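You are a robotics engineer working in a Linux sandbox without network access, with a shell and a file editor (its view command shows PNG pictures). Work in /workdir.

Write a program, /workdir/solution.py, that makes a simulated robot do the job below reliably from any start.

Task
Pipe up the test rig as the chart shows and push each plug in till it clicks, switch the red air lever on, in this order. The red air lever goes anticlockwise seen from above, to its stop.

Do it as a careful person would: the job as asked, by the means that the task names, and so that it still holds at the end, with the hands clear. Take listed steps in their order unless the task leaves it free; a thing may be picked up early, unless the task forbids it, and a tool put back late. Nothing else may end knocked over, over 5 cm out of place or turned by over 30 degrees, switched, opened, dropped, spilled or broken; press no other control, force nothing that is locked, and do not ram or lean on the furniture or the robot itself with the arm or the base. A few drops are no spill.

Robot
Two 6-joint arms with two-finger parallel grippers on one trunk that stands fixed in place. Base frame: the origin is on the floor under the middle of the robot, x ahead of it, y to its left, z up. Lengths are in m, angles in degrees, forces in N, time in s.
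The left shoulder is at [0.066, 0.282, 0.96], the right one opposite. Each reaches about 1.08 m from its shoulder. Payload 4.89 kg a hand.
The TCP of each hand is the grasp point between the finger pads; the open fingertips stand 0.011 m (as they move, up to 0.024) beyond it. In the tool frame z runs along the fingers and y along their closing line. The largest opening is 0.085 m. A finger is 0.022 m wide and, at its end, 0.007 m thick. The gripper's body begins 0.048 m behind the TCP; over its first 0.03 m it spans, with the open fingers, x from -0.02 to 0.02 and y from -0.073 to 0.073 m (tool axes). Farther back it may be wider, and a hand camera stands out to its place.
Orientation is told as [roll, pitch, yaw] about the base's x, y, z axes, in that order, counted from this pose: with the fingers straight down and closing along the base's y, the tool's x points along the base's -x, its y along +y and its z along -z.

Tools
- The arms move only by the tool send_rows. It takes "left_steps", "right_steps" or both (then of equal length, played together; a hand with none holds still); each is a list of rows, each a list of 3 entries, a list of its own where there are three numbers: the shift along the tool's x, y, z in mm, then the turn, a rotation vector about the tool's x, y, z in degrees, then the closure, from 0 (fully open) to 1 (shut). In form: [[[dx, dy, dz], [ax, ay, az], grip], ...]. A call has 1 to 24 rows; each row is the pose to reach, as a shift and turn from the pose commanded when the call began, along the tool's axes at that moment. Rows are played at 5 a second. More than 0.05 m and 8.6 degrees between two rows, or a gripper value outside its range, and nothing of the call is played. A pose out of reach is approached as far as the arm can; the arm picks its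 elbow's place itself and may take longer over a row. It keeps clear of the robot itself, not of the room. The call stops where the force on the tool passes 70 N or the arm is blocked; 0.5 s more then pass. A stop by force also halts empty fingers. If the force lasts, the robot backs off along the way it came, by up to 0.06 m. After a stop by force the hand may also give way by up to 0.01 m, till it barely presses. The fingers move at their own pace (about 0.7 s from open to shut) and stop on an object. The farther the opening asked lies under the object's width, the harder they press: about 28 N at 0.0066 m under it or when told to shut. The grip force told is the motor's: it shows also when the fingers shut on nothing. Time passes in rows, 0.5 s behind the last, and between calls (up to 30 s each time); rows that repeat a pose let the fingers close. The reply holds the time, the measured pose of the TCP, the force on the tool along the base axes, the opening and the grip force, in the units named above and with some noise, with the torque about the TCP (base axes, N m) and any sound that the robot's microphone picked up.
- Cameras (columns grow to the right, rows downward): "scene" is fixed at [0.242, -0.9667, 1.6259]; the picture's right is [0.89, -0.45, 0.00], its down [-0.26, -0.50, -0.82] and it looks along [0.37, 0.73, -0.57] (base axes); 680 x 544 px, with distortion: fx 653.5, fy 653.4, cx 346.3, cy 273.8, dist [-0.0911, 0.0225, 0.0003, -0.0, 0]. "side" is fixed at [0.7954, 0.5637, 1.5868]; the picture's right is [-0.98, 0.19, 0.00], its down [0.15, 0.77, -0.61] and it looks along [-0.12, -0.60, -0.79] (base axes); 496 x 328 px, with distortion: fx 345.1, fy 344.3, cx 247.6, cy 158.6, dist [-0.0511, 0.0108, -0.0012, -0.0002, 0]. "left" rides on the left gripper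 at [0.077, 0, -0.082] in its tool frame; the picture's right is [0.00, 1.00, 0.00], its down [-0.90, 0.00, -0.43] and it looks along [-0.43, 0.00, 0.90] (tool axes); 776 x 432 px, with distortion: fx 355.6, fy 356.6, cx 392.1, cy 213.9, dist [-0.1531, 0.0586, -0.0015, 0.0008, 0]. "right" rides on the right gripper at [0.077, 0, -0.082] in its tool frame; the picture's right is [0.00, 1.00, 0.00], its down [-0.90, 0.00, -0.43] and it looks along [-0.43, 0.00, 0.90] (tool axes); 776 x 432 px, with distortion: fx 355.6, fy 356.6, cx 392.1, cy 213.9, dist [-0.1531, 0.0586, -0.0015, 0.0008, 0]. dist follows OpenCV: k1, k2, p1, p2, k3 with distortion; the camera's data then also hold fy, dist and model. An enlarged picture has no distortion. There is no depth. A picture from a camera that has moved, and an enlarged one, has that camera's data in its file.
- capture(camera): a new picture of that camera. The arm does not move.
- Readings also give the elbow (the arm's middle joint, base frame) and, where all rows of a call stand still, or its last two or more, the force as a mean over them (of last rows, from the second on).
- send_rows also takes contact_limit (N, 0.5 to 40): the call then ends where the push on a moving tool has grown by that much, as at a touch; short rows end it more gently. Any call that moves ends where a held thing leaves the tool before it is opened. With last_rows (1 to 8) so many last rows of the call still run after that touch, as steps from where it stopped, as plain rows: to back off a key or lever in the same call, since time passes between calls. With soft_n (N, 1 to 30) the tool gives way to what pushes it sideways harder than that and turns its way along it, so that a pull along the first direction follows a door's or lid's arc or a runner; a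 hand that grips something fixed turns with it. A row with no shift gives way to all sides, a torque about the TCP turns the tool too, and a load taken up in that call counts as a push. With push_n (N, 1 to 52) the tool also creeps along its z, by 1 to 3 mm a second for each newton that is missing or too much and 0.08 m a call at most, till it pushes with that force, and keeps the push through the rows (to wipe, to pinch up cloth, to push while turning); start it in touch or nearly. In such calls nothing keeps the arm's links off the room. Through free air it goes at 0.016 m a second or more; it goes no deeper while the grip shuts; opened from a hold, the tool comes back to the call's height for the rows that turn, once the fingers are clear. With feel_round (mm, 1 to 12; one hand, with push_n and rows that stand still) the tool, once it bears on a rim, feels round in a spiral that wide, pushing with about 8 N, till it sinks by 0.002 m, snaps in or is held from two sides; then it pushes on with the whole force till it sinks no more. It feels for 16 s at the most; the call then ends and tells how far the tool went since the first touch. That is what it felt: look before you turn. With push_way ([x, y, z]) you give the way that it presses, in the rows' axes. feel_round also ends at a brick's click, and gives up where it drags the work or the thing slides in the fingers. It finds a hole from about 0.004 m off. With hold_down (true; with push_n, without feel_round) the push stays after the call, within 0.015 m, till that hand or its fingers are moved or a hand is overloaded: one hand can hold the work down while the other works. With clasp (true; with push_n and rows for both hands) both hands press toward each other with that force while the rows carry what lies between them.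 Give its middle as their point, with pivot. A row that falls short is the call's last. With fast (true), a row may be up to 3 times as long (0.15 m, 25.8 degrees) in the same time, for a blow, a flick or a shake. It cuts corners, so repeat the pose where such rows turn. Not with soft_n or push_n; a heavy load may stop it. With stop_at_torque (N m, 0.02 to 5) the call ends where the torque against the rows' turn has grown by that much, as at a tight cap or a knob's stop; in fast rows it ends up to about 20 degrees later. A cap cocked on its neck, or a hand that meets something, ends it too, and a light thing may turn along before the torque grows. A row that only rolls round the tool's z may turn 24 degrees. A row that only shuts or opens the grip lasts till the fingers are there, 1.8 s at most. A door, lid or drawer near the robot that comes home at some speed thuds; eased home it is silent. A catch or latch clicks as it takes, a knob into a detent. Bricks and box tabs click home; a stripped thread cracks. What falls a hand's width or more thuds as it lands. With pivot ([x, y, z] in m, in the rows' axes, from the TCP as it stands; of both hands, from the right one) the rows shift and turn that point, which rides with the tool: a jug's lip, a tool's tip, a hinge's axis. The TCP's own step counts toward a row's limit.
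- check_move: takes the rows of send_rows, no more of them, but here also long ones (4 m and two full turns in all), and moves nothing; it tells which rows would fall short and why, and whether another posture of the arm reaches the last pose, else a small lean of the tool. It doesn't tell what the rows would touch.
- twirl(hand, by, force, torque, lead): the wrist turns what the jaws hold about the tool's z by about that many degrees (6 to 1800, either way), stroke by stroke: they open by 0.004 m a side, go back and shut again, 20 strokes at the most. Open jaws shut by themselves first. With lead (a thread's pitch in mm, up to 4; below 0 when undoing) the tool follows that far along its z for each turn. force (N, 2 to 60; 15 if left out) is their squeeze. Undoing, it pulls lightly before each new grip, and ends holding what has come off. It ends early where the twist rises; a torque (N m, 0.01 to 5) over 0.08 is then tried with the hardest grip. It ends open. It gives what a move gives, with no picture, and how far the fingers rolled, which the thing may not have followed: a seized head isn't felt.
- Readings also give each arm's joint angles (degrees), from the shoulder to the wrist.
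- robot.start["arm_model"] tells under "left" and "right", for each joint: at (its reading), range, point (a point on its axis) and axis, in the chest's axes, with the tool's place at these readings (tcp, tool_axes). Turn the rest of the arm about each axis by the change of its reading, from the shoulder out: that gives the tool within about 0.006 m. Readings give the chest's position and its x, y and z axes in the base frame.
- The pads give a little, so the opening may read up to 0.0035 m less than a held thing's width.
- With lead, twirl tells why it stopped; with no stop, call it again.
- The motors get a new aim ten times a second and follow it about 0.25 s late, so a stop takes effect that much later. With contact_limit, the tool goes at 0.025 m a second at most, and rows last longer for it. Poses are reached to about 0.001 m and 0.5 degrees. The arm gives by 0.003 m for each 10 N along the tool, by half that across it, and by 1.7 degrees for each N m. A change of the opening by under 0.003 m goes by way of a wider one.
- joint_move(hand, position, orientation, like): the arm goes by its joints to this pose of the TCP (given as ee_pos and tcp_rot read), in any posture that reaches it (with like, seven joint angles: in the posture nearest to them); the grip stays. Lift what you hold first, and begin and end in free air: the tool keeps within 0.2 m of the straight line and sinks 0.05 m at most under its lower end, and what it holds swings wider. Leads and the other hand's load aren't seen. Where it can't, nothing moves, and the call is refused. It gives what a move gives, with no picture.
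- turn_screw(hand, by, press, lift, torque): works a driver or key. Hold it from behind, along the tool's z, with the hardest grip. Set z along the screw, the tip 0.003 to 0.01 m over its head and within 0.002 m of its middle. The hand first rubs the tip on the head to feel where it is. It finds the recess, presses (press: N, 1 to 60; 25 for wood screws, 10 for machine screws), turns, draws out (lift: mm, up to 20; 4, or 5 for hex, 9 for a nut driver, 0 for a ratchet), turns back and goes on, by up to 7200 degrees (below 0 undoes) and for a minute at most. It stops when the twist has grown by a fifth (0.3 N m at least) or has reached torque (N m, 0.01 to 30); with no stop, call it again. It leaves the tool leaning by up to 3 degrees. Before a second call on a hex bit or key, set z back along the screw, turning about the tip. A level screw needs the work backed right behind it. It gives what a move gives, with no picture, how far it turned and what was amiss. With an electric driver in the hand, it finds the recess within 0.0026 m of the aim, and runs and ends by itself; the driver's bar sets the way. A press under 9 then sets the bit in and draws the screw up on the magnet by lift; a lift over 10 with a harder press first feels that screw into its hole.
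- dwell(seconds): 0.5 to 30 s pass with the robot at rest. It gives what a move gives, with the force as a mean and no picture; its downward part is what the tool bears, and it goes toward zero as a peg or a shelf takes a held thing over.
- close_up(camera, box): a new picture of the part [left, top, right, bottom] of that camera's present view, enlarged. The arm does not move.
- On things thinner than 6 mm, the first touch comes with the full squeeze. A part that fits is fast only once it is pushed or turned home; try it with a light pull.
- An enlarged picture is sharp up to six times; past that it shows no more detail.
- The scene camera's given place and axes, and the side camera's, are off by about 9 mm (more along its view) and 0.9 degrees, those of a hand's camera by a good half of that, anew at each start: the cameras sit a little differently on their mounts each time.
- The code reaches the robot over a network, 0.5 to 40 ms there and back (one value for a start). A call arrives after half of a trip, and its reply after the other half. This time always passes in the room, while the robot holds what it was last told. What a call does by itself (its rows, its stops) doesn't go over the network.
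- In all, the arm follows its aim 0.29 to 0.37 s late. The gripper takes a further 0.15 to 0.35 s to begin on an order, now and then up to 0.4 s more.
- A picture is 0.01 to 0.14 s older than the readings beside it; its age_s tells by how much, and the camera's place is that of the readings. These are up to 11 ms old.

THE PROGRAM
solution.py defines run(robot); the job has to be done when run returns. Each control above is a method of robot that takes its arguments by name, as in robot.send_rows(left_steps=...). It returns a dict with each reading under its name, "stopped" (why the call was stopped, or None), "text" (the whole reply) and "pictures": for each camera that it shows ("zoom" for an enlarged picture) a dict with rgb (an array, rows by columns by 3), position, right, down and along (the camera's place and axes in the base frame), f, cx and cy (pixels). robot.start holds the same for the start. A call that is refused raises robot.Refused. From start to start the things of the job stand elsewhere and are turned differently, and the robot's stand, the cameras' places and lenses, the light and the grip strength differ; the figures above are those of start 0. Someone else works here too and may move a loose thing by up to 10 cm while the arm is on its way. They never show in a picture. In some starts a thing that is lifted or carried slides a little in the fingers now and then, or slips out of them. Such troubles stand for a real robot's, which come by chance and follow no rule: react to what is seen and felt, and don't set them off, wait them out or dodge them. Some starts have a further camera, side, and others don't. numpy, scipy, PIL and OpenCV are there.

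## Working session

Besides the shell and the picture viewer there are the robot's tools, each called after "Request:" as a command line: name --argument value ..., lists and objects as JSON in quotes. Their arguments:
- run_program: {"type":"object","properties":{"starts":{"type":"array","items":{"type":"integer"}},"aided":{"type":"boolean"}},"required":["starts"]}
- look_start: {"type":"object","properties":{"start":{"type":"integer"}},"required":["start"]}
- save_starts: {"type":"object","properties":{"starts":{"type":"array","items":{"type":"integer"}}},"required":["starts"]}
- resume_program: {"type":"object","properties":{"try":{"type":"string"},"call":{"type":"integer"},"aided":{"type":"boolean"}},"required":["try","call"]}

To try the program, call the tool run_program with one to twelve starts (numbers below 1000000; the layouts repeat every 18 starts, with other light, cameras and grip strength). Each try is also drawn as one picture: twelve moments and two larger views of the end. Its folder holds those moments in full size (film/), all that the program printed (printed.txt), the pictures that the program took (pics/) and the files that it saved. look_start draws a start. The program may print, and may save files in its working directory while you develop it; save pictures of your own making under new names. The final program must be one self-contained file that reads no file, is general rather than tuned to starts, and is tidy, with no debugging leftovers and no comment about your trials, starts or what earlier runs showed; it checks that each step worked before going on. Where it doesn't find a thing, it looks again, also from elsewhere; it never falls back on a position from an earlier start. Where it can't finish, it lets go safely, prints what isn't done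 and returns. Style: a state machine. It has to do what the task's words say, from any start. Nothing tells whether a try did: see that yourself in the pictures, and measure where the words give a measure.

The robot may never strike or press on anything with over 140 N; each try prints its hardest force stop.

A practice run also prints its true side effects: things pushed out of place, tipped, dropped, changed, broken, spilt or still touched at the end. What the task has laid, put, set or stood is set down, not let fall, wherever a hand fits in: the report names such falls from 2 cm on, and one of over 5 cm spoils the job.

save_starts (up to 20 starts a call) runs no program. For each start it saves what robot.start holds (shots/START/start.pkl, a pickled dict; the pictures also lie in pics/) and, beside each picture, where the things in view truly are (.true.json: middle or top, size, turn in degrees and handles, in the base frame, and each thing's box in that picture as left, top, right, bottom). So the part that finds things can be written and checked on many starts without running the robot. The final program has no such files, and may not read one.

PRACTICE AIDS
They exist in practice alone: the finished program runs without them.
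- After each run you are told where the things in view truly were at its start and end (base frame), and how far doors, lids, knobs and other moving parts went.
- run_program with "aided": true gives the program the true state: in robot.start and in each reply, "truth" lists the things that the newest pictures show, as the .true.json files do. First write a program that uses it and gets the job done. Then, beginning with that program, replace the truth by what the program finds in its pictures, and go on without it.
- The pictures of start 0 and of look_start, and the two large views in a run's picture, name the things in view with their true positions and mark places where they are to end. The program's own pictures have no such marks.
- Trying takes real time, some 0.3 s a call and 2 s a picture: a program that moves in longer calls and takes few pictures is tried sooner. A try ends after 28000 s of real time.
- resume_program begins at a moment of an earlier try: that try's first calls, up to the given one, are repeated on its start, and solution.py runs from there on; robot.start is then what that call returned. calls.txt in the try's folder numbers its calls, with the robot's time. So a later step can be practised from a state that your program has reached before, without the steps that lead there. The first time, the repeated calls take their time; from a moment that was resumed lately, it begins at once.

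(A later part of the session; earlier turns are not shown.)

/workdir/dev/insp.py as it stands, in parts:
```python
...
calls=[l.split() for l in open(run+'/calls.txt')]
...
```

View /workdir/runs/017_start200/film.png

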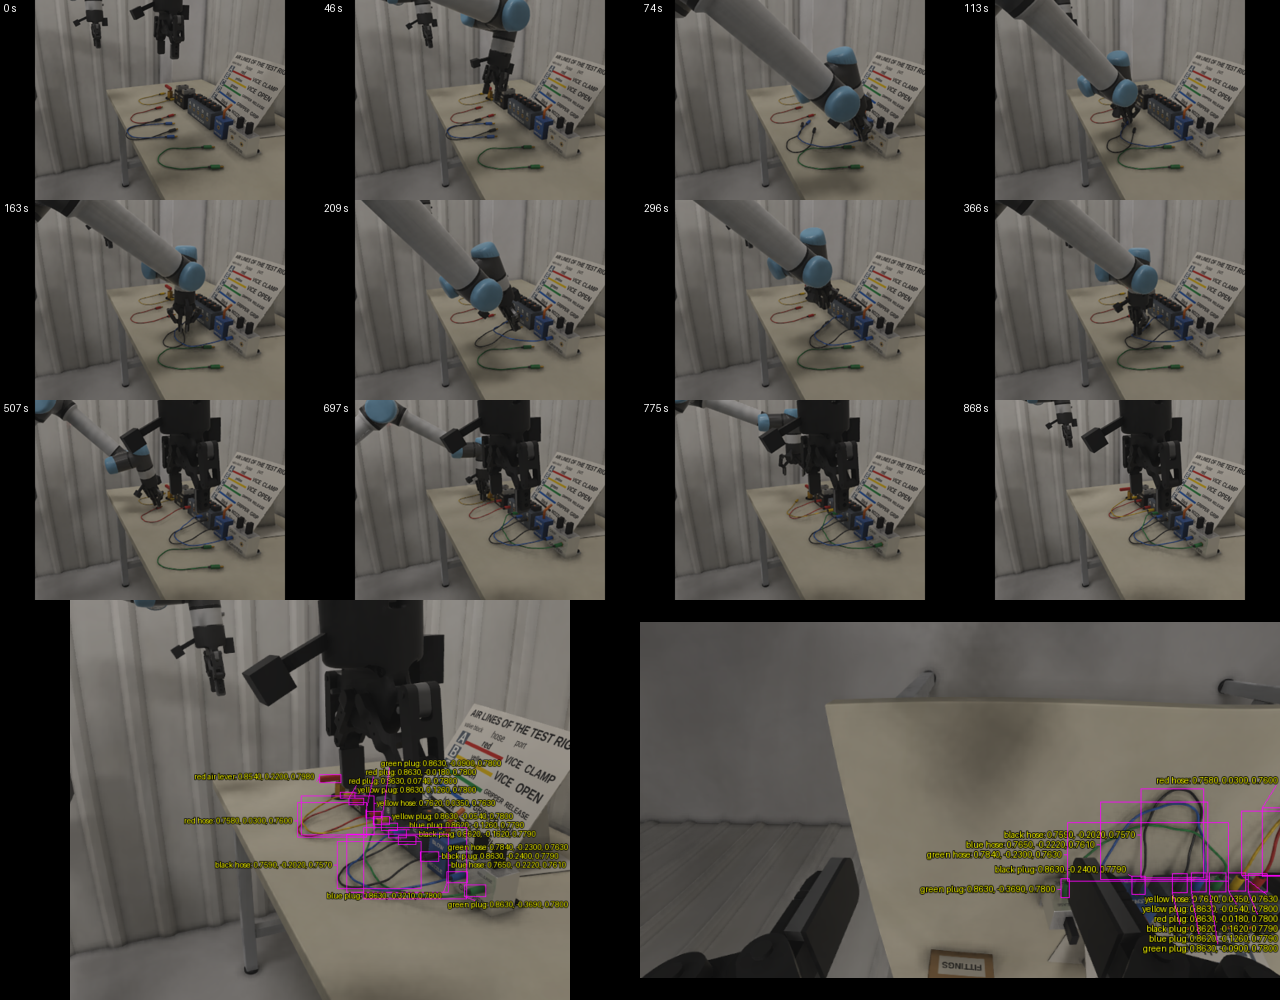

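Request:
run_program --starts '[212,213,214,215,216,217,218,221,223,226,233,236]' --aided false

```text
start 212: the program ran to its end; ended at 622 s after 323 calls; force stops 0; side effects: none; picture: runs/018_start212/film.png
truly, at the start (base frame, m): yellow hose middle [0.717, 0.282, 0.743]; yellow plug middle [0.835, 0.308, 0.746], turned -105.0 degrees; yellow plug middle [0.807, 0.201, 0.746], turned -104.0 degrees; red hose middle [0.675, 0.164, 0.743]; red plug middle [0.768, 0.241, 0.747], turned -77.0 degrees; red plug middle [0.791, 0.133, 0.746], turned -78.0 degrees; black hose middle [0.703, 0.012, 0.743]; black plug middle [0.807, 0.073, 0.746], turned -87.0 degrees; black plug middle [0.813, -0.037, 0.746], turned -87.0 degrees; blue hose middle [0.615, -0.173, 0.743]; blue plug middle [0.728, -0.132, 0.746], turned -97.0 degrees; blue plug middle [0.714, -0.241, 0.746], turned -97.0 degrees; green hose middle [0.691, -0.386, 0.743]; green plug middle [0.803, -0.342, 0.746], turned -95.0 degrees; green plug middle [0.792, -0.451, 0.746], turned -95.0 degrees; red air lever middle [0.88, 0.296, 0.798], turned to 0.0 degrees (shut 0.0, open 90.0)
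truly, at the end (base frame, m): yellow hose middle [0.763, 0.085, 0.763]; yellow plug middle [0.863, 0.176, 0.78], turned -90.0 degrees; yellow plug middle [0.863, -0.004, 0.78], turned -90.0 degrees; red hose middle [0.758, 0.081, 0.759]; red plug middle [0.863, 0.124, 0.779], turned -90.0 degrees; red plug middle [0.863, 0.032, 0.78], turned -89.0 degrees; black hose middle [0.758, -0.152, 0.76]; black plug middle [0.863, -0.112, 0.78], turned -91.0 degrees; black plug middle [0.863, -0.19, 0.78], turned -90.0 degrees; blue hose middle [0.766, -0.173, 0.759]; blue plug middle [0.863, -0.076, 0.78], turned -90.0 degrees; blue plug middle [0.863, -0.271, 0.78], turned -90.0 degrees; green hose middle [0.783, -0.178, 0.769]; green plug middle [0.863, -0.04, 0.78], turned -90.0 degrees; green plug middle [0.863, -0.319, 0.78], turned -90.0 degrees; red air lever middle [0.854, 0.27, 0.798], turned to 90.0 degrees (shut 0.0, open 90.0)
truly, parts that move: red air lever turns from 0 (shut) to 90 (open) degrees: 0 at the start, 0 to 90 on the way, 90 at the end
The chart joins these ports, counted from the right: {'red': [7, 8], 'yellow': [6, 9], 'green': [0, 5], 'blue': [1, 4], 'black': [2, 3]}
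A blue plug clicked into port 4.
A blue plug clicked into port 1.
A black plug clicked into port 2.
A black plug clicked into port 3.
A red plug clicked into port 7.
A red plug clicked into port 8.
A yellow plug clicked into port 6.
A yellow plug clicked into port 9.
A green plug clicked into port 5.
A green plug clicked into port 0.
The air lever has turned by 90 degrees to its stop.
Done: the rig is piped up and the air is on.

start 213: the program ran to its end; ended at 744 s after 386 calls; force stops 0; side effects: none; picture: runs/018_start213/film.png
truly, at the start (base frame, m): yellow hose middle [0.709, 0.358, 0.743]; yellow plug middle [0.829, 0.369, 0.746], turned -115.0 degrees; yellow plug middle [0.786, 0.267, 0.746], turned -107.0 degrees; red hose middle [0.641, 0.272, 0.744]; red plug middle [0.749, 0.337, 0.746], turned -86.0 degrees; red plug middle [0.745, 0.203, 0.746], turned -95.0 degrees; black hose middle [0.659, 0.141, 0.743]; black plug middle [0.779, 0.148, 0.746], turned -114.0 degrees; black plug middle [0.735, 0.048, 0.746], turned -114.0 degrees; blue hose middle [0.645, -0.123, 0.743]; blue plug middle [0.729, -0.037, 0.746], turned -72.0 degrees; blue plug middle [0.764, -0.142, 0.746], turned -72.0 degrees; green hose middle [0.676, -0.252, 0.743]; green plug middle [0.794, -0.23, 0.746], turned -107.0 degrees; green plug middle [0.762, -0.335, 0.746], turned -107.0 degrees; red air lever middle [0.88, 0.346, 0.798], turned to 0.0 degrees (shut 0.0, open 90.0)
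truly, at the end (base frame, m): yellow hose middle [0.762, 0.135, 0.763]; yellow plug middle [0.863, 0.226, 0.78], turned -90.0 degrees; yellow plug middle [0.863, 0.046, 0.78], turned -90.0 degrees; red hose middle [0.758, 0.132, 0.76]; red plug middle [0.863, 0.174, 0.78], turned -90.0 degrees; red plug middle [0.863, 0.082, 0.78], turned -90.0 degrees; black hose middle [0.758, -0.103, 0.76]; black plug middle [0.863, -0.062, 0.78], turned -90.0 degrees; black plug middle [0.863, -0.14, 0.78], turned -90.0 degrees; blue hose middle [0.766, -0.123, 0.759]; blue plug middle [0.863, -0.026, 0.78], turned -90.0 degrees; blue plug middle [0.863, -0.221, 0.78], turned -90.0 degrees; green hose middle [0.783, -0.128, 0.77]; green plug middle [0.863, 0.01, 0.78], turned -90.0 degrees; green plug middle [0.863, -0.269, 0.781], turned -91.0 degrees; red air lever middle [0.854, 0.32, 0.798], turned to 90.0 degrees (shut 0.0, open 90.0)
truly, parts that move: red air lever turns from 0 (shut) to 90 (open) degrees: 0 at the start, 0 to 90 on the way, 90 at the end
The chart joins these ports, counted from the right: {'red': [7, 8], 'yellow': [6, 9], 'green': [0, 5], 'blue': [1, 4], 'black': [2, 3]}
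A blue plug clicked into port 1.
A blue plug clicked into port 4.
Could not bring it before its port: it slipped out.
A black plug clicked into port 2.
A black plug clicked into port 3.
A red plug clicked into port 7.
Could not push it in till it clicks: the plug does not sit well in the fingers.
A red plug clicked into port 8.
A yellow plug clicked into port 6.
A yellow plug clicked into port 9.
Shifting a green plug to a free place.
A green plug clicked into port 5.
A green plug clicked into port 0.
The air lever has turned by 91 degrees to its stop.
Done: the rig is piped up and the air is on.

start 214: the program ran to its end; ended at 624 s after 323 calls; force stops 0; side effects: none; picture: runs/018_start214/film.png
truly, at the start (base frame, m): yellow hose middle [0.72, 0.185, 0.743]; yellow plug middle [0.819, 0.252, 0.746], turned -83.0 degrees; yellow plug middle [0.832, 0.143, 0.746], turned -83.0 degrees; red hose middle [0.722, -0.029, 0.743]; red plug middle [0.832, 0.021, 0.746], turned -93.0 degrees; red plug middle [0.826, -0.089, 0.746], turned -93.0 degrees; black hose middle [0.622, -0.065, 0.744]; black plug middle [0.735, -0.026, 0.747], turned -99.0 degrees; black plug middle [0.721, -0.136, 0.746], turned -98.0 degrees; blue hose middle [0.672, -0.252, 0.743]; blue plug middle [0.781, -0.202, 0.746], turned -93.0 degrees; blue plug middle [0.776, -0.312, 0.746], turned -93.0 degrees; green hose middle [0.683, -0.408, 0.743]; green plug middle [0.803, -0.397, 0.746], turned -112.0 degrees; green plug middle [0.762, -0.499, 0.746], turned -112.0 degrees; red air lever middle [0.88, 0.246, 0.798], turned to 0.0 degrees (shut 0.0, open 90.0)
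truly, at the end (base frame, m): yellow hose middle [0.762, 0.035, 0.763]; yellow plug middle [0.863, 0.126, 0.78], turned -90.0 degrees; yellow plug middle [0.863, -0.054, 0.78], turned -90.0 degrees; red hose middle [0.758, 0.03, 0.76]; red plug middle [0.863, 0.074, 0.78], turned -90.0 degrees; red plug middle [0.863, -0.018, 0.78], turned -90.0 degrees; black hose middle [0.758, -0.202, 0.76]; black plug middle [0.863, -0.162, 0.78], turned -90.0 degrees; black plug middle [0.863, -0.24, 0.779], turned -90.0 degrees; blue hose middle [0.766, -0.223, 0.759]; blue plug middle [0.863, -0.126, 0.78], turned -90.0 degrees; blue plug middle [0.863, -0.321, 0.78], turned -91.0 degrees; green hose middle [0.782, -0.228, 0.769]; green plug middle [0.863, -0.09, 0.78], turned -90.0 degrees; green plug middle [0.863, -0.369, 0.78], turned -90.0 degrees; red air lever middle [0.854, 0.22, 0.798], turned to 90.0 degrees (shut 0.0, open 90.0)
truly, parts that move: red air lever turns from 0 (shut) to 90 (open) degrees: 0 at the start, 0 to 90 on the way, 90 at the end
The chart joins these ports, counted from the right: {'red': [7, 8], 'yellow': [6, 9], 'green': [0, 5], 'blue': [1, 4], 'black': [2, 3]}
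A blue plug clicked into port 4.
A blue plug clicked into port 1.
A black plug clicked into port 2.
A black plug clicked into port 3.
A red plug clicked into port 8.
A red plug clicked into port 7.
A yellow plug clicked into port 6.
A yellow plug clicked into port 9.
A green plug clicked into port 5.
A green plug clicked into port 0.
The air lever has turned by 91 degrees to its stop.
Done: the rig is piped up and the air is on.

start 215: the program ran to its end; ended at 682 s after 365 calls; force stops 0; side effects: none; picture: runs/018_start215/film.png
truly, at the start (base frame, m): yellow hose middle [0.611, 0.144, 0.744]; yellow plug middle [0.731, 0.153, 0.747], turned -112.0 degrees; yellow plug middle [0.689, 0.053, 0.746], turned -113.0 degrees; red hose middle [0.679, 0.129, 0.743]; red plug middle [0.798, 0.15, 0.746], turned -107.0 degrees; red plug middle [0.765, 0.045, 0.746], turned -107.0 degrees; black hose middle [0.606, -0.095, 0.743]; black plug middle [0.715, -0.043, 0.746], turned -92.0 degrees; black plug middle [0.711, -0.153, 0.747], turned -92.0 degrees; blue hose middle [0.707, -0.125, 0.743]; blue plug middle [0.826, -0.107, 0.746], turned -109.0 degrees; blue plug middle [0.79, -0.211, 0.746], turned -109.0 degrees; green hose middle [0.598, -0.445, 0.743]; green plug middle [0.665, -0.345, 0.746], turned -61.0 degrees; green plug middle [0.718, -0.442, 0.746], turned -61.0 degrees; red air lever middle [0.88, 0.246, 0.798], turned to 0.0 degrees (shut 0.0, open 90.0)
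truly, at the end (base frame, m): yellow hose middle [0.762, 0.036, 0.763]; yellow plug middle [0.863, 0.126, 0.78], turned -90.0 degrees; yellow plug middle [0.863, -0.054, 0.78], turned -90.0 degrees; red hose middle [0.758, 0.027, 0.759]; red plug middle [0.863, 0.074, 0.78], turned -90.0 degrees; red plug middle [0.863, -0.018, 0.78], turned -90.0 degrees; black hose middle [0.758, -0.203, 0.76]; black plug middle [0.863, -0.162, 0.78], turned -90.0 degrees; black plug middle [0.863, -0.24, 0.78], turned -90.0 degrees; blue hose middle [0.765, -0.223, 0.758]; blue plug middle [0.863, -0.126, 0.78], turned -90.0 degrees; blue plug middle [0.863, -0.321, 0.779], turned -90.0 degrees; green hose middle [0.783, -0.229, 0.769]; green plug middle [0.863, -0.09, 0.78], turned -90.0 degrees; green plug middle [0.863, -0.369, 0.78], turned -90.0 degrees; red air lever middle [0.854, 0.22, 0.798], turned to 90.0 degrees (shut 0.0, open 90.0)
truly, parts that move: red air lever turns from 0 (shut) to 90 (open) degrees: 0 at the start, 0 to 90 on the way, 90 at the end
The chart joins these ports, counted from the right: {'red': [7, 8], 'yellow': [6, 9], 'green': [0, 5], 'blue': [1, 4], 'black': [2, 3]}
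A blue plug clicked into port 1.
A blue plug clicked into port 4.
Shifting a black plug to a free place.
A black plug clicked into port 2.
A black plug clicked into port 3.
A red plug clicked into port 7.
A red plug clicked into port 8.
A yellow plug clicked into port 9.
Shifting a yellow plug to a free place.
A yellow plug clicked into port 6.
A green plug clicked into port 5.
A green plug clicked into port 0.
The air lever has turned by 91 degrees to its stop.
Done: the rig is piped up and the air is on.

start 216: the program ran to its end; ended at 610 s after 323 calls; force stops 0; side effects: none; picture: runs/018_start216/film.png
truly, at the start (base frame, m): yellow hose middle [0.693, 0.21, 0.743]; yellow plug middle [0.812, 0.196, 0.746], turned -124.0 degrees; yellow plug middle [0.751, 0.104, 0.746], turned -124.0 degrees; red hose middle [0.643, 0.089, 0.743]; red plug middle [0.74, 0.161, 0.747], turned -80.0 degrees; red plug middle [0.757, 0.052, 0.746], turned -81.0 degrees; black hose middle [0.713, 0.042, 0.747]; black plug middle [0.822, 0.108, 0.746], turned -95.0 degrees; black plug middle [0.813, -0.001, 0.746], turned -95.0 degrees; blue hose middle [0.685, -0.118, 0.743]; blue plug middle [0.779, -0.042, 0.746], turned -78.0 degrees; blue plug middle [0.802, -0.15, 0.746], turned -78.0 degrees; green hose middle [0.674, -0.389, 0.743]; green plug middle [0.772, -0.32, 0.746], turned -82.0 degrees; green plug middle [0.787, -0.429, 0.746], turned -82.0 degrees; red air lever middle [0.88, 0.296, 0.798], turned to 0.0 degrees (shut 0.0, open 90.0)
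truly, at the end (base frame, m): yellow hose middle [0.763, 0.085, 0.761]; yellow plug middle [0.863, 0.176, 0.78], turned -90.0 degrees; yellow plug middle [0.863, -0.004, 0.78], turned -90.0 degrees; red hose middle [0.758, 0.076, 0.76]; red plug middle [0.863, 0.124, 0.78], turned -90.0 degrees; red plug middle [0.863, 0.032, 0.78], turned -90.0 degrees; black hose middle [0.76, -0.17, 0.763]; black plug middle [0.863, -0.112, 0.779], turned -91.0 degrees; black plug middle [0.863, -0.19, 0.78], turned -90.0 degrees; blue hose middle [0.765, -0.174, 0.759]; blue plug middle [0.863, -0.076, 0.779], turned -90.0 degrees; blue plug middle [0.863, -0.271, 0.78], turned -90.0 degrees; green hose middle [0.782, -0.178, 0.772]; green plug middle [0.863, -0.04, 0.78], turned -90.0 degrees; green plug middle [0.863, -0.319, 0.78], turned -90.0 degrees; red air lever middle [0.854, 0.27, 0.798], turned to 90.0 degrees (shut 0.0, open 90.0)
truly, parts that move: red air lever turns from 0 (shut) to 90 (open) degrees: 0 at the start, 0 to 90 on the way, 90 at the end
The chart joins these ports, counted from the right: {'red': [7, 8], 'yellow': [6, 9], 'green': [0, 5], 'blue': [1, 4], 'black': [2, 3]}
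A blue plug clicked into port 1.
A blue plug clicked into port 4.
A black plug clicked into port 2.
A black plug clicked into port 3.
A red plug clicked into port 7.
A red plug clicked into port 8.
A yellow plug clicked into port 6.
A yellow plug clicked into port 9.
A green plug clicked into port 5.
A green plug clicked into port 0.
The air lever has turned by 91 degrees to its stop.
Done: the rig is piped up and the air is on.

start 217: the program ran to its end; ended at 807 s after 422 calls; force stops 0; side effects: none; picture: runs/018_start217/film.png
truly, at the start (base frame, m): yellow hose middle [0.63, 0.136, 0.743]; yellow plug middle [0.725, 0.21, 0.746], turned -79.0 degrees; yellow plug middle [0.746, 0.102, 0.746], turned -79.0 degrees; red hose middle [0.697, 0.001, 0.743]; red plug middle [0.802, 0.06, 0.746], turned -88.0 degrees; red plug middle [0.806, -0.05, 0.746], turned -88.0 degrees; black hose middle [0.646, -0.106, 0.743]; black plug middle [0.723, -0.031, 0.746], turned -65.0 degrees; black plug middle [0.77, -0.131, 0.746], turned -65.0 degrees; blue hose middle [0.564, -0.188, 0.739]; blue plug middle [0.683, -0.176, 0.746], turned -111.0 degrees; blue plug middle [0.643, -0.278, 0.746], turned -111.0 degrees; green hose middle [0.685, -0.39, 0.743]; green plug middle [0.805, -0.378, 0.746], turned -111.0 degrees; green plug middle [0.764, -0.481, 0.746], turned -111.0 degrees; red air lever middle [0.88, 0.196, 0.798], turned to 0.0 degrees (shut 0.0, open 90.0)
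truly, at the end (base frame, m): yellow hose middle [0.762, -0.015, 0.764]; yellow plug middle [0.863, 0.076, 0.78], turned -90.0 degrees; yellow plug middle [0.863, -0.104, 0.78], turned -90.0 degrees; red hose middle [0.758, -0.019, 0.76]; red plug middle [0.863, 0.024, 0.78], turned -90.0 degrees; red plug middle [0.863, -0.068, 0.78], turned -90.0 degrees; black hose middle [0.76, -0.237, 0.76]; black plug middle [0.863, -0.212, 0.779], turned -91.0 degrees; black plug middle [0.863, -0.29, 0.78], turned -90.0 degrees; blue hose middle [0.767, -0.281, 0.759]; blue plug middle [0.863, -0.176, 0.78], turned -90.0 degrees; blue plug middle [0.863, -0.371, 0.78], turned -90.0 degrees; green hose middle [0.783, -0.279, 0.769]; green plug middle [0.863, -0.14, 0.78], turned -90.0 degrees; green plug middle [0.863, -0.419, 0.78], turned -90.0 degrees; red air lever middle [0.854, 0.17, 0.798], turned to 90.0 degrees (shut 0.0, open 90.0)
truly, parts that move: red air lever turns from 0 (shut) to 90 (open) degrees: 0 at the start, 0 to 90 on the way, 90 at the end
The chart joins these ports, counted from the right: {'red': [7, 8], 'yellow': [6, 9], 'green': [0, 5], 'blue': [1, 4], 'black': [2, 3]}
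A blue plug clicked into port 1.
Shifting a blue plug to a free place.
A blue plug clicked into port 4.
A black plug clicked into port 2.
Could not take the plug: something stopped the hand on its way down.
Shifting a black plug to a free place.
A black plug clicked into port 3.
A red plug clicked into port 7.
A red plug clicked into port 8.
A yellow plug clicked into port 6.
A yellow plug clicked into port 9.
Shifting a green plug to a free place.
Shifting a green plug to a free place.
A green plug clicked into port 5.
A green plug clicked into port 0.
The air lever has turned by 91 degrees to its stop.
Done: the rig is piped up and the air is on.

start 218: the program ran to its end; ended at 823 s after 457 calls; force stops 0; side effects: none; picture: runs/018_start218/film.png
truly, at the start (base frame, m): yellow hose middle [0.767, 0.224, 0.743]; yellow plug middle [0.864, 0.296, 0.746], turned -81.0 degrees; yellow plug middle [0.881, 0.187, 0.746], turned -81.0 degrees; red hose middle [0.671, 0.028, 0.743]; red plug middle [0.766, 0.101, 0.746], turned -80.0 degrees; red plug middle [0.786, -0.007, 0.746], turned -80.0 degrees; black hose middle [0.619, -0.102, 0.744]; black plug middle [0.715, -0.029, 0.747], turned -77.0 degrees; black plug middle [0.734, -0.139, 0.746], turned -81.0 degrees; blue hose middle [0.624, -0.097, 0.745]; blue plug middle [0.745, -0.078, 0.746], turned -109.0 degrees; blue plug middle [0.707, -0.183, 0.746], turned -106.0 degrees; green hose middle [0.677, -0.31, 0.743]; green plug middle [0.796, -0.296, 0.746], turned -111.0 degrees; green plug middle [0.758, -0.399, 0.746], turned -111.0 degrees; red air lever middle [0.88, 0.246, 0.798], turned to 0.0 degrees (shut 0.0, open 90.0)
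truly, at the end (base frame, m): yellow hose middle [0.762, 0.033, 0.763]; yellow plug middle [0.863, 0.125, 0.78], turned -88.0 degrees; yellow plug middle [0.863, -0.054, 0.779], turned -90.0 degrees; red hose middle [0.758, 0.031, 0.76]; red plug middle [0.863, 0.074, 0.78], turned -90.0 degrees; red plug middle [0.863, -0.018, 0.78], turned -89.0 degrees; black hose middle [0.758, -0.198, 0.758]; black plug middle [0.863, -0.162, 0.779], turned -91.0 degrees; black plug middle [0.862, -0.24, 0.779], turned -90.0 degrees; blue hose middle [0.768, -0.207, 0.763]; blue plug middle [0.862, -0.125, 0.78], turned -92.0 degrees; blue plug middle [0.863, -0.32, 0.78], turned -92.0 degrees; green hose middle [0.783, -0.228, 0.768]; green plug middle [0.863, -0.09, 0.78], turned -90.0 degrees; green plug middle [0.863, -0.369, 0.78], turned -90.0 degrees; red air lever middle [0.854, 0.22, 0.798], turned to 90.0 degrees (shut 0.0, open 90.0)
truly, parts that move: red air lever turns from 0 (shut) to 90 (open) degrees: 0 at the start, 0 to 90 on the way, 90 at the end
The chart joins these ports, counted from the right: {'red': [7, 8], 'yellow': [6, 9], 'green': [0, 5], 'blue': [1, 4], 'black': [2, 3]}
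A blue plug clicked into port 1.
A blue plug clicked into port 4.
Shifting a black plug to a free place.
A red plug clicked into port 7.
A red plug clicked into port 8.
A black plug clicked into port 2.
Shifting a black plug to a free place.
Could not draw a badly lying plug to a free place: it did not come all the way.
Shifting a black plug to a free place.
A black plug clicked into port 3.
Shifting a green plug to a free place.
Could not bring it before its port: its hose caught on something.
A green plug clicked into port 5.
A green plug clicked into port 0.
Shifting a yellow plug to a free place.
A yellow plug clicked into port 6.
A yellow plug clicked into port 9.
The air lever has turned by 91 degrees to its stop.
Done: the rig is piped up and the air is on.

start 221: the program ran to its end; ended at 669 s after 365 calls; force stops 0; side effects: none; picture: runs/018_start221/film.png
truly, at the start (base frame, m): yellow hose middle [0.632, 0.073, 0.743]; yellow plug middle [0.75, 0.098, 0.746], turned -105.0 degrees; yellow plug middle [0.721, -0.009, 0.746], turned -105.0 degrees; red hose middle [0.716, 0.039, 0.748]; red plug middle [0.819, 0.111, 0.746], turned -88.0 degrees; red plug middle [0.823, 0.001, 0.746], turned -88.0 degrees; black hose middle [0.722, -0.097, 0.743]; black plug middle [0.823, -0.031, 0.746], turned -84.0 degrees; black plug middle [0.834, -0.141, 0.746], turned -84.0 degrees; blue hose middle [0.644, -0.262, 0.743]; blue plug middle [0.735, -0.184, 0.746], turned -77.0 degrees; blue plug middle [0.761, -0.291, 0.746], turned -77.0 degrees; green hose middle [0.76, -0.528, 0.743]; green plug middle [0.818, -0.423, 0.746], turned -56.0 degrees; green plug middle [0.88, -0.514, 0.746], turned -56.0 degrees; red air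 lever middle [0.88, 0.196, 0.798], turned to 0.0 degrees (shut 0.0, open 90.0)
truly, at the end (base frame, m): yellow hose middle [0.762, -0.015, 0.764]; yellow plug middle [0.863, 0.076, 0.78], turned -90.0 degrees; yellow plug middle [0.863, -0.104, 0.78], turned -90.0 degrees; red hose middle [0.76, -0.033, 0.763]; red plug middle [0.863, 0.024, 0.78], turned -90.0 degrees; red plug middle [0.863, -0.068, 0.78], turned -90.0 degrees; black hose middle [0.757, -0.248, 0.759]; black plug middle [0.863, -0.212, 0.78], turned -91.0 degrees; black plug middle [0.863, -0.29, 0.779], turned -90.0 degrees; blue hose middle [0.765, -0.273, 0.759]; blue plug middle [0.863, -0.176, 0.78], turned -90.0 degrees; blue plug middle [0.863, -0.371, 0.78], turned -91.0 degrees; green hose middle [0.783, -0.278, 0.769]; green plug middle [0.863, -0.14, 0.78], turned -90.0 degrees; green plug middle [0.863, -0.419, 0.78], turned -91.0 degrees; red air lever middle [0.854, 0.17, 0.798], turned to 90.0 degrees (shut 0.0, open 90.0)
truly, parts that move: red air lever turns from 0 (shut) to 90 (open) degrees: 0 at the start, 0 to 90 on the way, 90 at the end
The chart joins these ports, counted from the right: {'red': [7, 8], 'yellow': [6, 9], 'green': [0, 5], 'blue': [1, 4], 'black': [2, 3]}
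A blue plug clicked into port 1.
A blue plug clicked into port 4.
A black plug clicked into port 2.
A black plug clicked into port 3.
Shifting a yellow plug to a free place.
A red plug clicked into port 7.
A red plug clicked into port 8.
A yellow plug clicked into port 6.
A yellow plug clicked into port 9.
A green plug clicked into port 5.
Shifting a green plug to a free place.
A green plug clicked into port 0.
The air lever has turned by 90 degrees to its stop.
Done: the rig is piped up and the air is on.

start 223: the program ran to its end; ended at 703 s after 384 calls; force stops 1, the hardest at 109 N; side effects: none; picture: runs/018_start223/film.png
truly, at the start (base frame, m): yellow hose middle [0.654, 0.247, 0.743]; yellow plug middle [0.747, 0.324, 0.746], turned -78.0 degrees; yellow plug middle [0.771, 0.216, 0.746], turned -78.0 degrees; red hose middle [0.681, 0.079, 0.743]; red plug middle [0.775, 0.153, 0.746], turned -79.0 degrees; red plug middle [0.796, 0.045, 0.746], turned -79.0 degrees; black hose middle [0.644, -0.073, 0.744]; black plug middle [0.728, 0.013, 0.746], turned -71.0 degrees; black plug middle [0.764, -0.091, 0.746], turned -72.0 degrees; blue hose middle [0.696, -0.15, 0.743]; blue plug middle [0.816, -0.137, 0.746], turned -111.0 degrees; blue plug middle [0.777, -0.24, 0.746], turned -111.0 degrees; green hose middle [0.574, -0.306, 0.74]; green plug middle [0.694, -0.312, 0.746], turned -120.0 degrees; green plug middle [0.64, -0.407, 0.746], turned -120.0 degrees; red air lever middle [0.88, 0.296, 0.798], turned to 0.0 degrees (shut 0.0, open 90.0)
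truly, at the end (base frame, m): yellow hose middle [0.762, 0.084, 0.764]; yellow plug middle [0.863, 0.176, 0.78], turned -89.0 degrees; yellow plug middle [0.863, -0.004, 0.78], turned -90.0 degrees; red hose middle [0.758, 0.079, 0.76]; red plug middle [0.863, 0.124, 0.779], turned -90.0 degrees; red plug middle [0.863, 0.032, 0.78], turned -90.0 degrees; black hose middle [0.758, -0.151, 0.758]; black plug middle [0.863, -0.112, 0.779], turned -90.0 degrees; black plug middle [0.863, -0.19, 0.78], turned -90.0 degrees; blue hose middle [0.765, -0.175, 0.762]; blue plug middle [0.863, -0.076, 0.78], turned -90.0 degrees; blue plug middle [0.863, -0.271, 0.78], turned -90.0 degrees; green hose middle [0.783, -0.179, 0.769]; green plug middle [0.863, -0.04, 0.78], turned -90.0 degrees; green plug middle [0.863, -0.319, 0.78], turned -90.0 degrees; red air lever middle [0.854, 0.27, 0.798], turned to 90.0 degrees (shut 0.0, open 90.0)
truly, parts that move: red air lever turns from 0 (shut) to 90 (open) degrees: 0 at the start, 0 to 90 on the way, 90 at the end
The chart joins these ports, counted from the right: {'red': [7, 8], 'yellow': [6, 9], 'green': [0, 5], 'blue': [1, 4], 'black': [2, 3]}
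A black plug clicked into port 2.
A black plug clicked into port 3.
A red plug clicked into port 7.
A red plug clicked into port 8.
Shifting a blue plug to a free place.
A blue plug clicked into port 1.
Could not take the plug: the fingers do not hold just the plug.
Shifting a blue plug to a free place.
A blue plug clicked into port 4.
A yellow plug clicked into port 6.
A yellow plug clicked into port 9.
A green plug clicked into port 5.
A green plug clicked into port 0.
The air lever has turned by 90 degrees to its stop.
Done: the rig is piped up and the air is on.

start 226: the program ran to its end; ended at 719 s after 392 calls; force stops 0; side effects: none; picture: runs/018_start226/film.png
truly, at the start (base frame, m): yellow hose middle [0.756, 0.318, 0.743]; yellow plug middle [0.877, 0.319, 0.746], turned -116.0 degrees; yellow plug middle [0.828, 0.221, 0.746], turned -116.0 degrees; red hose middle [0.697, 0.041, 0.744]; red plug middle [0.813, 0.072, 0.746], turned -102.0 degrees; red plug middle [0.79, -0.036, 0.746], turned -102.0 degrees; black hose middle [0.71, -0.048, 0.743]; black plug middle [0.818, 0.001, 0.746], turned -94.0 degrees; black plug middle [0.816, -0.109, 0.746], turned -93.0 degrees; blue hose middle [0.591, -0.13, 0.742]; blue plug middle [0.675, -0.044, 0.746], turned -71.0 degrees; blue plug middle [0.71, -0.148, 0.746], turned -71.0 degrees; green hose middle [0.681, -0.319, 0.743]; green plug middle [0.799, -0.294, 0.746], turned -105.0 degrees; green plug middle [0.77, -0.4, 0.746], turned -105.0 degrees; red air lever middle [0.88, 0.296, 0.798], turned to 0.0 degrees (shut 0.0, open 90.0)
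truly, at the end (base frame, m): yellow hose middle [0.762, 0.085, 0.764]; yellow plug middle [0.863, 0.176, 0.78], turned -90.0 degrees; yellow plug middle [0.863, -0.004, 0.78], turned -90.0 degrees; red hose middle [0.759, 0.074, 0.76]; red plug middle [0.863, 0.124, 0.78], turned -90.0 degrees; red plug middle [0.863, 0.032, 0.78], turned -90.0 degrees; black hose middle [0.758, -0.145, 0.76]; black plug middle [0.863, -0.112, 0.78], turned -90.0 degrees; black plug middle [0.863, -0.19, 0.78], turned -90.0 degrees; blue hose middle [0.765, -0.175, 0.762]; blue plug middle [0.863, -0.076, 0.78], turned -90.0 degrees; blue plug middle [0.863, -0.271, 0.78], turned -90.0 degrees; green hose middle [0.782, -0.178, 0.77]; green plug middle [0.863, -0.04, 0.78], turned -90.0 degrees; green plug middle [0.863, -0.319, 0.78], turned -91.0 degrees; red air lever middle [0.854, 0.27, 0.798], turned to 90.0 degrees (shut 0.0, open 90.0)
truly, parts that move: red air lever turns from 0 (shut) to 90 (open) degrees: 0 at the start, 0 to 90 on the way, 90 at the end
The chart joins these ports, counted from the right: {'red': [7, 8], 'yellow': [6, 9], 'green': [0, 5], 'blue': [1, 4], 'black': [2, 3]}
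A blue plug clicked into port 1.
A blue plug clicked into port 4.
A black plug clicked into port 2.
A black plug clicked into port 3.
A red plug clicked into port 8.
Shifting a red plug to a free place.
Shifting a red plug to a free place.
Shifting a red plug to a free place.
A red plug clicked into port 7.
A yellow plug clicked into port 6.
A yellow plug clicked into port 9.
A green plug clicked into port 5.
A green plug clicked into port 0.
The air lever has turned by 91 degrees to its stop.
Done: the rig is piped up and the air is on.

start 233: the program ran to its end; ended at 829 s after 455 calls; force stops 0; side effects: none; picture: runs/018_start233/film.png
truly, at the start (base frame, m): yellow hose middle [0.611, 0.144, 0.744]; yellow plug middle [0.731, 0.153, 0.747], turned -112.0 degrees; yellow plug middle [0.689, 0.053, 0.746], turned -113.0 degrees; red hose middle [0.679, 0.129, 0.743]; red plug middle [0.798, 0.15, 0.746], turned -107.0 degrees; red plug middle [0.765, 0.045, 0.746], turned -107.0 degrees; black hose middle [0.606, -0.095, 0.743]; black plug middle [0.715, -0.043, 0.746], turned -92.0 degrees; black plug middle [0.711, -0.153, 0.747], turned -92.0 degrees; blue hose middle [0.707, -0.125, 0.743]; blue plug middle [0.826, -0.107, 0.746], turned -109.0 degrees; blue plug middle [0.79, -0.211, 0.746], turned -109.0 degrees; green hose middle [0.598, -0.445, 0.743]; green plug middle [0.665, -0.345, 0.746], turned -61.0 degrees; green plug middle [0.718, -0.442, 0.746], turned -61.0 degrees; red air lever middle [0.88, 0.246, 0.798], turned to 0.0 degrees (shut 0.0, open 90.0)
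truly, at the end (base frame, m): yellow hose middle [0.762, 0.037, 0.764]; yellow plug middle [0.863, 0.126, 0.78], turned -90.0 degrees; yellow plug middle [0.863, -0.054, 0.78], turned -90.0 degrees; red hose middle [0.758, 0.027, 0.76]; red plug middle [0.863, 0.074, 0.78], turned -90.0 degrees; red plug middle [0.863, -0.018, 0.78], turned -90.0 degrees; black hose middle [0.758, -0.203, 0.76]; black plug middle [0.863, -0.162, 0.78], turned -90.0 degrees; black plug middle [0.863, -0.24, 0.78], turned -90.0 degrees; blue hose middle [0.766, -0.224, 0.759]; blue plug middle [0.863, -0.126, 0.78], turned -89.0 degrees; blue plug middle [0.863, -0.321, 0.78], turned -90.0 degrees; green hose middle [0.783, -0.229, 0.77]; green plug middle [0.863, -0.09, 0.78], turned -90.0 degrees; green plug middle [0.863, -0.369, 0.78], turned -90.0 degrees; red air lever middle [0.854, 0.22, 0.798], turned to 90.0 degrees (shut 0.0, open 90.0)
truly, parts that move: red air lever turns from 0 (shut) to 90 (open) degrees: 0 at the start, 0 to 90 on the way, 90 at the end
The chart joins these ports, counted from the right: {'red': [7, 8], 'yellow': [6, 9], 'green': [0, 5], 'blue': [1, 4], 'black': [2, 3]}
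A blue plug clicked into port 1.
A blue plug clicked into port 4.
Shifting a black plug to a free place.
A black plug clicked into port 2.
A black plug clicked into port 3.
A red plug clicked into port 7.
A red plug clicked into port 8.
A yellow plug clicked into port 9.
No loose yellow plug is in sight.
Following the yellow hose from its seated plug to draw it in.
Could not draw in a hose whose loose plug is out of sight: there is no room to draw it in.
No loose yellow plug is in sight.
Following the yellow hose from its seated plug to draw it in.
Could not draw in a hose whose loose plug is out of sight: there is no room to draw it in.
No loose yellow plug is in sight.
Following the yellow hose from its seated plug to draw it in.
Could not draw in a hose whose loose plug is out of sight: there is no room to draw it in.
A green plug clicked into port 5.
A green plug clicked into port 0.
Could not look closely at that plug and at what lies round it: the plug no longer lies where it did.
Shifting a yellow plug to a free place.
A yellow plug clicked into port 6.
The air lever has turned by 91 degrees to its stop.
Done: the rig is piped up and the air is on.

start 236: the program ran to its end; ended at 802 s after 433 calls; force stops 0; side effects: none; picture: runs/018_start236/film.png
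truly, at the start (base frame, m): yellow hose middle [0.767, 0.224, 0.743]; yellow plug middle [0.864, 0.296, 0.746], turned -81.0 degrees; yellow plug middle [0.881, 0.187, 0.746], turned -81.0 degrees; red hose middle [0.671, 0.028, 0.743]; red plug middle [0.766, 0.101, 0.746], turned -80.0 degrees; red plug middle [0.786, -0.007, 0.746], turned -80.0 degrees; black hose middle [0.619, -0.102, 0.744]; black plug middle [0.715, -0.029, 0.747], turned -77.0 degrees; black plug middle [0.734, -0.139, 0.746], turned -81.0 degrees; blue hose middle [0.624, -0.097, 0.745]; blue plug middle [0.745, -0.078, 0.746], turned -109.0 degrees; blue plug middle [0.707, -0.183, 0.746], turned -106.0 degrees; green hose middle [0.677, -0.31, 0.743]; green plug middle [0.796, -0.296, 0.746], turned -111.0 degrees; green plug middle [0.758, -0.399, 0.746], turned -111.0 degrees; red air lever middle [0.88, 0.246, 0.798], turned to 0.0 degrees (shut 0.0, open 90.0)
truly, at the end (base frame, m): yellow hose middle [0.762, 0.035, 0.763]; yellow plug middle [0.863, 0.126, 0.78], turned -90.0 degrees; yellow plug middle [0.863, -0.054, 0.78], turned -90.0 degrees; red hose middle [0.758, 0.03, 0.76]; red plug middle [0.863, 0.074, 0.78], turned -90.0 degrees; red plug middle [0.863, -0.018, 0.78], turned -90.0 degrees; black hose middle [0.759, -0.201, 0.757]; black plug middle [0.863, -0.162, 0.78], turned -91.0 degrees; black plug middle [0.863, -0.24, 0.78], turned -89.0 degrees; blue hose middle [0.768, -0.208, 0.762]; blue plug middle [0.862, -0.125, 0.78], turned -92.0 degrees; blue plug middle [0.863, -0.321, 0.78], turned -91.0 degrees; green hose middle [0.783, -0.228, 0.768]; green plug middle [0.863, -0.09, 0.78], turned -90.0 degrees; green plug middle [0.863, -0.369, 0.78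], turned -91.0 degrees; red air lever middle [0.854, 0.22, 0.798], turned to 90.0 degrees (shut 0.0, open 90.0)
truly, parts that move: red air lever turns from 0 (shut) to 90 (open) degrees: 0 at the start, 0 to 90 on the way, 90 at the end
The chart joins these ports, counted from the right: {'red': [7, 8], 'yellow': [6, 9], 'green': [0, 5], 'blue': [1, 4], 'black': [2, 3]}
A blue plug clicked into port 1.
A blue plug clicked into port 4.
Shifting a black plug to a free place.
A black plug clicked into port 2.
Shifting a black plug to a free place.
Could not draw a badly lying plug to a free place: it did not come all the way.
Shifting a black plug to a free place.
A black plug clicked into port 3.
A red plug clicked into port 7.
A red plug clicked into port 8.
Shifting a green plug to a free place.
A green plug clicked into port 5.
A green plug clicked into port 0.
Shifting a yellow plug to a free place.
A yellow plug clicked into port 6.
A yellow plug clicked into port 9.
The air lever has turned by 91 degrees to its stop.
Done: the rig is piped up and the air is on.
```

```bash
cd /workdir; head -5 runs/018_start223/calls.txt | cut -c1-400; grep -n -i -E "force|stop" runs/018_start223/calls.txt | cut -c1-300 | head -40; cat runs/018_start223/printed.txt; ls runs/018_start223/pics | wc -l; ls runs/018_start223/film
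```

```text
1 2.3 s send_rows
2 2.3 s capture
3 2.3 s capture
4 4.2 s send_rows
5 4.2 s capture
The chart joins these ports, counted from the right: {'red': [7, 8], 'yellow': [6, 9], 'green': [0, 5], 'blue': [1, 4], 'black': [2, 3]}
A black plug clicked into port 2.
A black plug clicked into port 3.
A red plug clicked into port 7.
A red plug clicked into port 8.
Shifting a blue plug to a free place.
A blue plug clicked into port 1.
Could not take the plug: the fingers do not hold just the plug.
Shifting a blue plug to a free place.
A blue plug clicked into port 4.
A yellow plug clicked into port 6.
A yellow plug clicked into port 9.
A green plug clicked into port 5.
A green plug clicked into port 0.
The air lever has turned by 90 degrees to its stop.
Done: the rig is piped up and the air is on.
260
00_0s.png
01_34s.png
02_58s.png
03_98s.png
04_126s.png
05_166s.png
06_210s.png
07_267s.png
08_334s.png
09_474s.png
10_591s.png
11_703s.png
```

```bash
cd /workdir; cat dev/insp.py; cat dev/logwrap.py; cat dev/tail.py; cat dev/calls.py; cat dev/ed.py
```

```text
import sys,glob,os,cv2,numpy as np
# insp.py run cols scale [slice] : the middle picture of each close look
run,cols,sc=sys.argv[1],int(sys.argv[2]),float(sys.argv[3])
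calls=[l.split() for l in open(run+'/calls.txt')]
pics=sorted(f for f in glob.glob(run+'/pics/*.png') if not os.path.basename(f).startswith('000'))
shots=[i for i,c in enumerate(calls) if c[3] in('capture','close_up')]
at=dict(zip(shots,pics)); names=[c[3] for c in calls]; ims=[]
for i,n in enumerate(names):
    if n=='check_move' and names[i-1]=='capture':
        k=shots.index(i-1); f=at.get(shots[k-1])
        if f is None: continue
        im=cv2.imread(f); im=cv2.convertScaleAbs(im,alpha=200/np.percentile(im,85))[20:412,150:640]
        im=cv2.resize(im,None,fx=sc,fy=sc,interpolation=cv2.INTER_AREA)
        cv2.putText(im,f'#{len(ims)} call {calls[i][0]} {os.path.basename(f)[:-4]}',(5,15),0,0.5,(0,0,255),1); ims.append(im)
print(len(shots),len(pics),len(ims))
if len(sys.argv)>4: ims=eval('[ims[i] for i in np.r_[%s] if i<len(ims)]'%sys.argv[4])
while len(ims)%cols: ims.append(np.zeros_like(ims[0]))
cv2.imwrite('/workdir/tmp/s.png',np.vstack([np.hstack(ims[i:i+cols]) for i in range(0,len(ims),cols)]))


# ---- development only
import pickle, time, traceback
class Logged:
    def __init__(s, robot):
        s._r = robot; s.start = robot.start; s.Refused = robot.Refused; s.log = [('start', {}, robot.start)]; s.tag = ''; s.notes = []; s.truth = robot.start.get('truth')
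    def __getattr__(s, name):
        f = getattr(s._r, name)
        def call(**kw):
            rep = f(**kw); s.log.append((s.tag + ':' + name, kw, rep))
            if rep.get('truth'): s.truth = rep['truth']
            return rep
        return call
    def save(s, **extra):
        out = []
        for tag, kw, rep in s.log:
            rep = dict(rep)
            if rep.get('pictures'):
                rep['pictures'] = {c: dict(p, rgb=cv2.imencode('.png', p['rgb'])[1].tobytes()) for c, p in rep['pictures'].items()}
            out.append((tag, kw, rep))
        pickle.dump(dict(log=out, notes=s.notes, **extra), open('log.pkl', 'wb'))


def run(robot):
    R = Logged(robot); job = Job(R); t0 = time.time(); G = globals()
    def spy(owner, name, keep=lambda a, r: r):
        f = owner[name] if isinstance(owner, dict) else getattr(owner, name)
        def g(*a, **k):
            r = f(*a, **k); R.notes.append((len(R.log), name, plain(keep(a, r)))); return r
        owner.__setitem__(name, g) if isinstance(owner, dict) else setattr(owner, name, g)
    def plain(x):
        if isinstance(x, dict): return {k: plain(v) for k, v in x.items()}
        return [plain(y) for y in x] if isinstance(x, (list, tuple)) else x
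    for n in ('find_plugs', 'find_lever', 'trace_hose', 'plug_at_seat'): spy(G, n)
    spy(G, 'obstacles_round', lambda a, r: np.vstack(list(r.values())).astype(np.float32)); spy(Job, 'check_hold', lambda a, r: a[0].hold)
    step = job.step
    def logged_step(state):
        R.tag = state.name
        R.notes.append((len(R.log), 'state', plain((state.name, job.hand, job.port, job.plug, job.grip, job.path, job.opening))))
        try: return step(state)
        except Setback as e: R.notes.append((len(R.log), 'setback', str(e))); raise
    job.step = logged_step
    try: dev_setup(job); job.run()
    except Exception: traceback.print_exc()
    finally:
        R.save(mounts=job.hands.mounts, ports=job.rig.ports if job.rig else None, white=job.hands.whites, lever=plain(job.bench.lever) if job.bench else None)
        print('real', round(time.time() - t0), 'sim', job.hands.readings['t'])
def dev_setup(job): pass
exec(open('/workdir/dev/lib.py').read())
run=sys.argv[1]; a,b=int(sys.argv[2]),int(sys.argv[3]); L=Log(run)
notes={}
for n in L.d['notes']: notes.setdefault(n[0],[]).append(n)
hand='right'
for i,(tag,kw,rep) in enumerate(L.log):
    for n in notes.get(i,[]):
        if n[1]=='state':
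            hand=n[2][1]
            if a<=i<=b: print('--',n[2][:3], n[2][3] and (n[2][3][0],np.round(n[2][3][1],4),round(heading_of(n[2][3][2]))))
        elif a<=i<=b and n[1]=='setback': print('-- SETBACK',n[2])
    if not a<=i<=b: continue
    if hand+'_ee_pos' not in rep or 'send_rows' not in tag: print(i,tag); continue
    hs=[h for h in HANDS if h+'_steps' in kw]; h=hs[0] if len(hs)==1 else hand
    opt={k:v for k,v in kw.items() if 'steps' not in k and k!='push_way'}
    extra={k:v for k,v in rep.items() if not k.startswith(('left','right','chest')) and k not in('t','text','pictures','truth','stopped')}
    print(i,tag[:6],h[0],len(kw[h+'_steps']),opt,'t%.0f'%rep['t'],rep[h+'_ee_pos'],rep[h+'_tcp_rot'],'F',rep.get(h+'_mean force',rep[h+'_contact_force']),'w',rep[h+'_gripper_width'],(rep['stopped'] or '')[:150],extra or '')
def sub(f,a,b):
    f='/workdir/src/'+[x for x in __import__('os').listdir('/workdir/src') if x.startswith(str(f))][0]
    s=open(f).read(); assert s.count(a)==1,(f,s.count(a),a); open(f,'w').write(s.replace(a,b))
def between(f,a,b,new):
    f='/workdir/src/'+[x for x in __import__('os').listdir('/workdir/src') if x.startswith(str(f))][0]
    s=open(f).read(); assert s.count(a)==1,(f,s.count(a),a); i=s.index(a); j=s.index(b,i) if b else len(s); open(f,'w').write(s[:i]+new+s[j:])
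```

```bash
cd /workdir; python - <<'E'
L=[l.split() for l in open('runs/018_start223/calls.txt')]
prev=0;out=[]
for l in L:
    t=float(l[1]); out.append(f"{l[0]}:{l[3][:4]}{'' if l[3]!='send_rows' else '%.1f'%(t-prev)}" + (' '+' '.join(l[4:]) if len(l)>4 else '')); prev=t
print(' '.join(out))
E
python dev/insp.py runs/018_start223 4 0.65
```

```text
1:send2.3 2:capt 3:capt 4:send1.9 5:capt 6:capt 7:send4.2 8:capt 9:capt 10:send2.3 11:capt 12:capt 13:send2.4 14:capt 15:capt 16:send2.5 17:capt 18:capt 19:send2.1 20:capt 21:capt 22:send8.3 23:clos 24:clos 25:send3.0 26:capt 27:clos 28:send3.7 29:capt 30:capt 31:send5.1 32:capt 33:send4.5 34:capt 35:send3.1 36:capt 37:chec 38:send3.6 39:send1.0 40:capt 41:send3.2 42:send1.6 43:send1.4 44:clos 45:send7.9 46:clos 47:send4.1 48:send1.3 49:send1.2 50:send1.6 51:send2.0 52:send1.3 53:send1.6 54:send4.2 55:send2.7 56:capt 57:capt 58:send5.0 59:capt 60:send4.4 61:capt 62:send3.1 63:capt 64:chec 65:send4.2 66:send1.0 67:capt 68:send3.0 69:send1.9 70:send1.2 71:clos 72:send8.7 73:clos 74:send4.0 75:send1.5 76:send1.2 77:send1.7 78:send2.0 79:send1.2 80:send1.2 81:send4.3 82:send2.6 83:capt 84:capt 85:send4.4 86:capt 87:send4.5 88:capt 89:send3.0 90:capt 91:chec 92:send3.5 93:send1.0 94:capt 95:send3.0 96:send1.6 97:send1.3 98:clos 99:send4.6 100:clos 101:send4.0 102:send1.5 103:send1.2 104:send1.6 105:send2.0 106:send1.3 107:send1.6 108:send4.3 109:send2.6 110:capt 111:capt 112:send4.5 113:capt 114:send4.4 115:capt 116:send3.1 117:capt 118:chec 119:send3.8 120:send1.0 121:capt 122:send3.0 123:send1.8 124:send1.3 125:clos 126:send5.3 127:clos 128:send4.0 129:send1.4 130:send1.3 131:send1.6 132:send2.0 133:send1.3 134:send1.2 135:send4.2 136:send2.6 137:capt 138:capt 139:send4.2 140:capt 141:send4.4 142:capt 143:send3.1 144:capt 145:chec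 146:send3.0 147:send1.0 148:capt 149:send3.1 150:send1.6 151:send0.8 152:send1.2 153:send2.7 154:send1.0 155:send1.2 156:send4.3 157:send2.8 158:capt 159:capt 160:send4.2 161:capt 162:send4.4 163:capt 164:send3.1 165:capt 166:chec 167:send3.7 168:send1.0 169:capt 170:send3.0 171:send1.7 172:send1.2 173:clos 174:send6.2 175:clos 176:send4.0 177:send1.4 178:send1.2 179:send1.7 180:send2.0 181:send1.2 182:send1.3 183:send4.2 184:send2.6 185:capt 186:capt 187:send4.1 188:capt 189:send4.4 190:capt 191:send3.1 192:capt 193:chec 194:send3.4 195:send1.0 196:capt 197:send3.0 198:send1.8 199:send1.1 200:send1.4 201:send1.2 202:send4.2 203:send2.7 204:capt 205:capt 206:send4.3 207:capt 208:send4.4 209:capt 210:send3.1 211:capt 212:chec 213:send4.2 214:send1.1 215:capt 216:send3.0 217:send1.6 218:send0.9 219:send1.4 220:send3.2 221:send1.4 222:send1.4 223:send4.2 224:send3.2 225:capt 226:capt 227:send4.1 228:capt 229:send4.5 230:capt 231:send3.0 232:capt 233:chec 234:send4.2 235:send1.1 236:capt 237:send2.9 238:send1.9 239:send1.2 240:clos 241:send5.8 242:clos 243:send3.9 244:send1.5 245:send1.2 246:send1.6 247:send2.1 248:send1.4 249:send1.2 250:send4.4 251:send2.6 252:capt 253:capt 254:send3.9 255:capt 256:send4.4 257:capt 258:send3.1 259:capt 260:chec 261:send3.5 262:send1.0 263:capt 264:send3.0 265:send1.8 266:send1.2 267:clos 268:send12.8 269:clos 270:send4.1 271:send1.4 272:send1.2 273:send1.7 274:send2.2 275:send1.4 276:send1.5 277:send4.2 278:send2.6 279:capt 280:capt 281:send3.8 282:capt 283:send4.5 284:capt 285:send3.0 286:capt 287:chec 288:send4.7 289:send1.0 290:capt 291:send3.0 292:send1.6 293:send1.2 294:clos 295:send7.0 296:clos 297:send4.0 298:send1.4 299:send1.3 300:send1.6 301:send2.2 302:send1.2 303:send1.7 304:send4.2 305:send2.7 306:capt 307:capt 308:send3.4 309:capt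 310:send4.5 311:capt 312:send3.0 313:capt 314:chec 315:send3.8 316:send1.0 317:capt 318:send3.1 319:send1.4 320:send1.5 321:clos 322:send13.8 323:send2.0 324:clos 325:send4.1 326:send1.2 327:send1.3 328:send1.6 329:send2.0 330:send1.1 331:send1.2 332:send4.2 333:send2.9 334:capt 335:capt 336:send3.6 337:capt 338:send4.5 339:capt 340:send3.0 341:capt 342:chec 343:send5.4 344:send1.1 345:capt 346:send2.9 347:send1.9 348:send1.4 349:clos 350:send9.1 351:clos 352:send4.0 353:send1.5 354:send1.2 355:send1.6 356:send2.1 357:send1.3 358:send1.2 359:send4.2 360:send3.4 361:capt 362:capt 363:send2.4 364:capt 365:capt 366:send5.1 367:capt 368:send4.5 369:capt 370:send3.0 371:capt 372:send5.0 373:send2.2 374:send1.8 375:send4.2 376:send2.7 377:send1.9 378:send3.0 379:capt 380:send4.4 381:capt 382:send3.1 383:capt 384:send3.2
126 126 13
```

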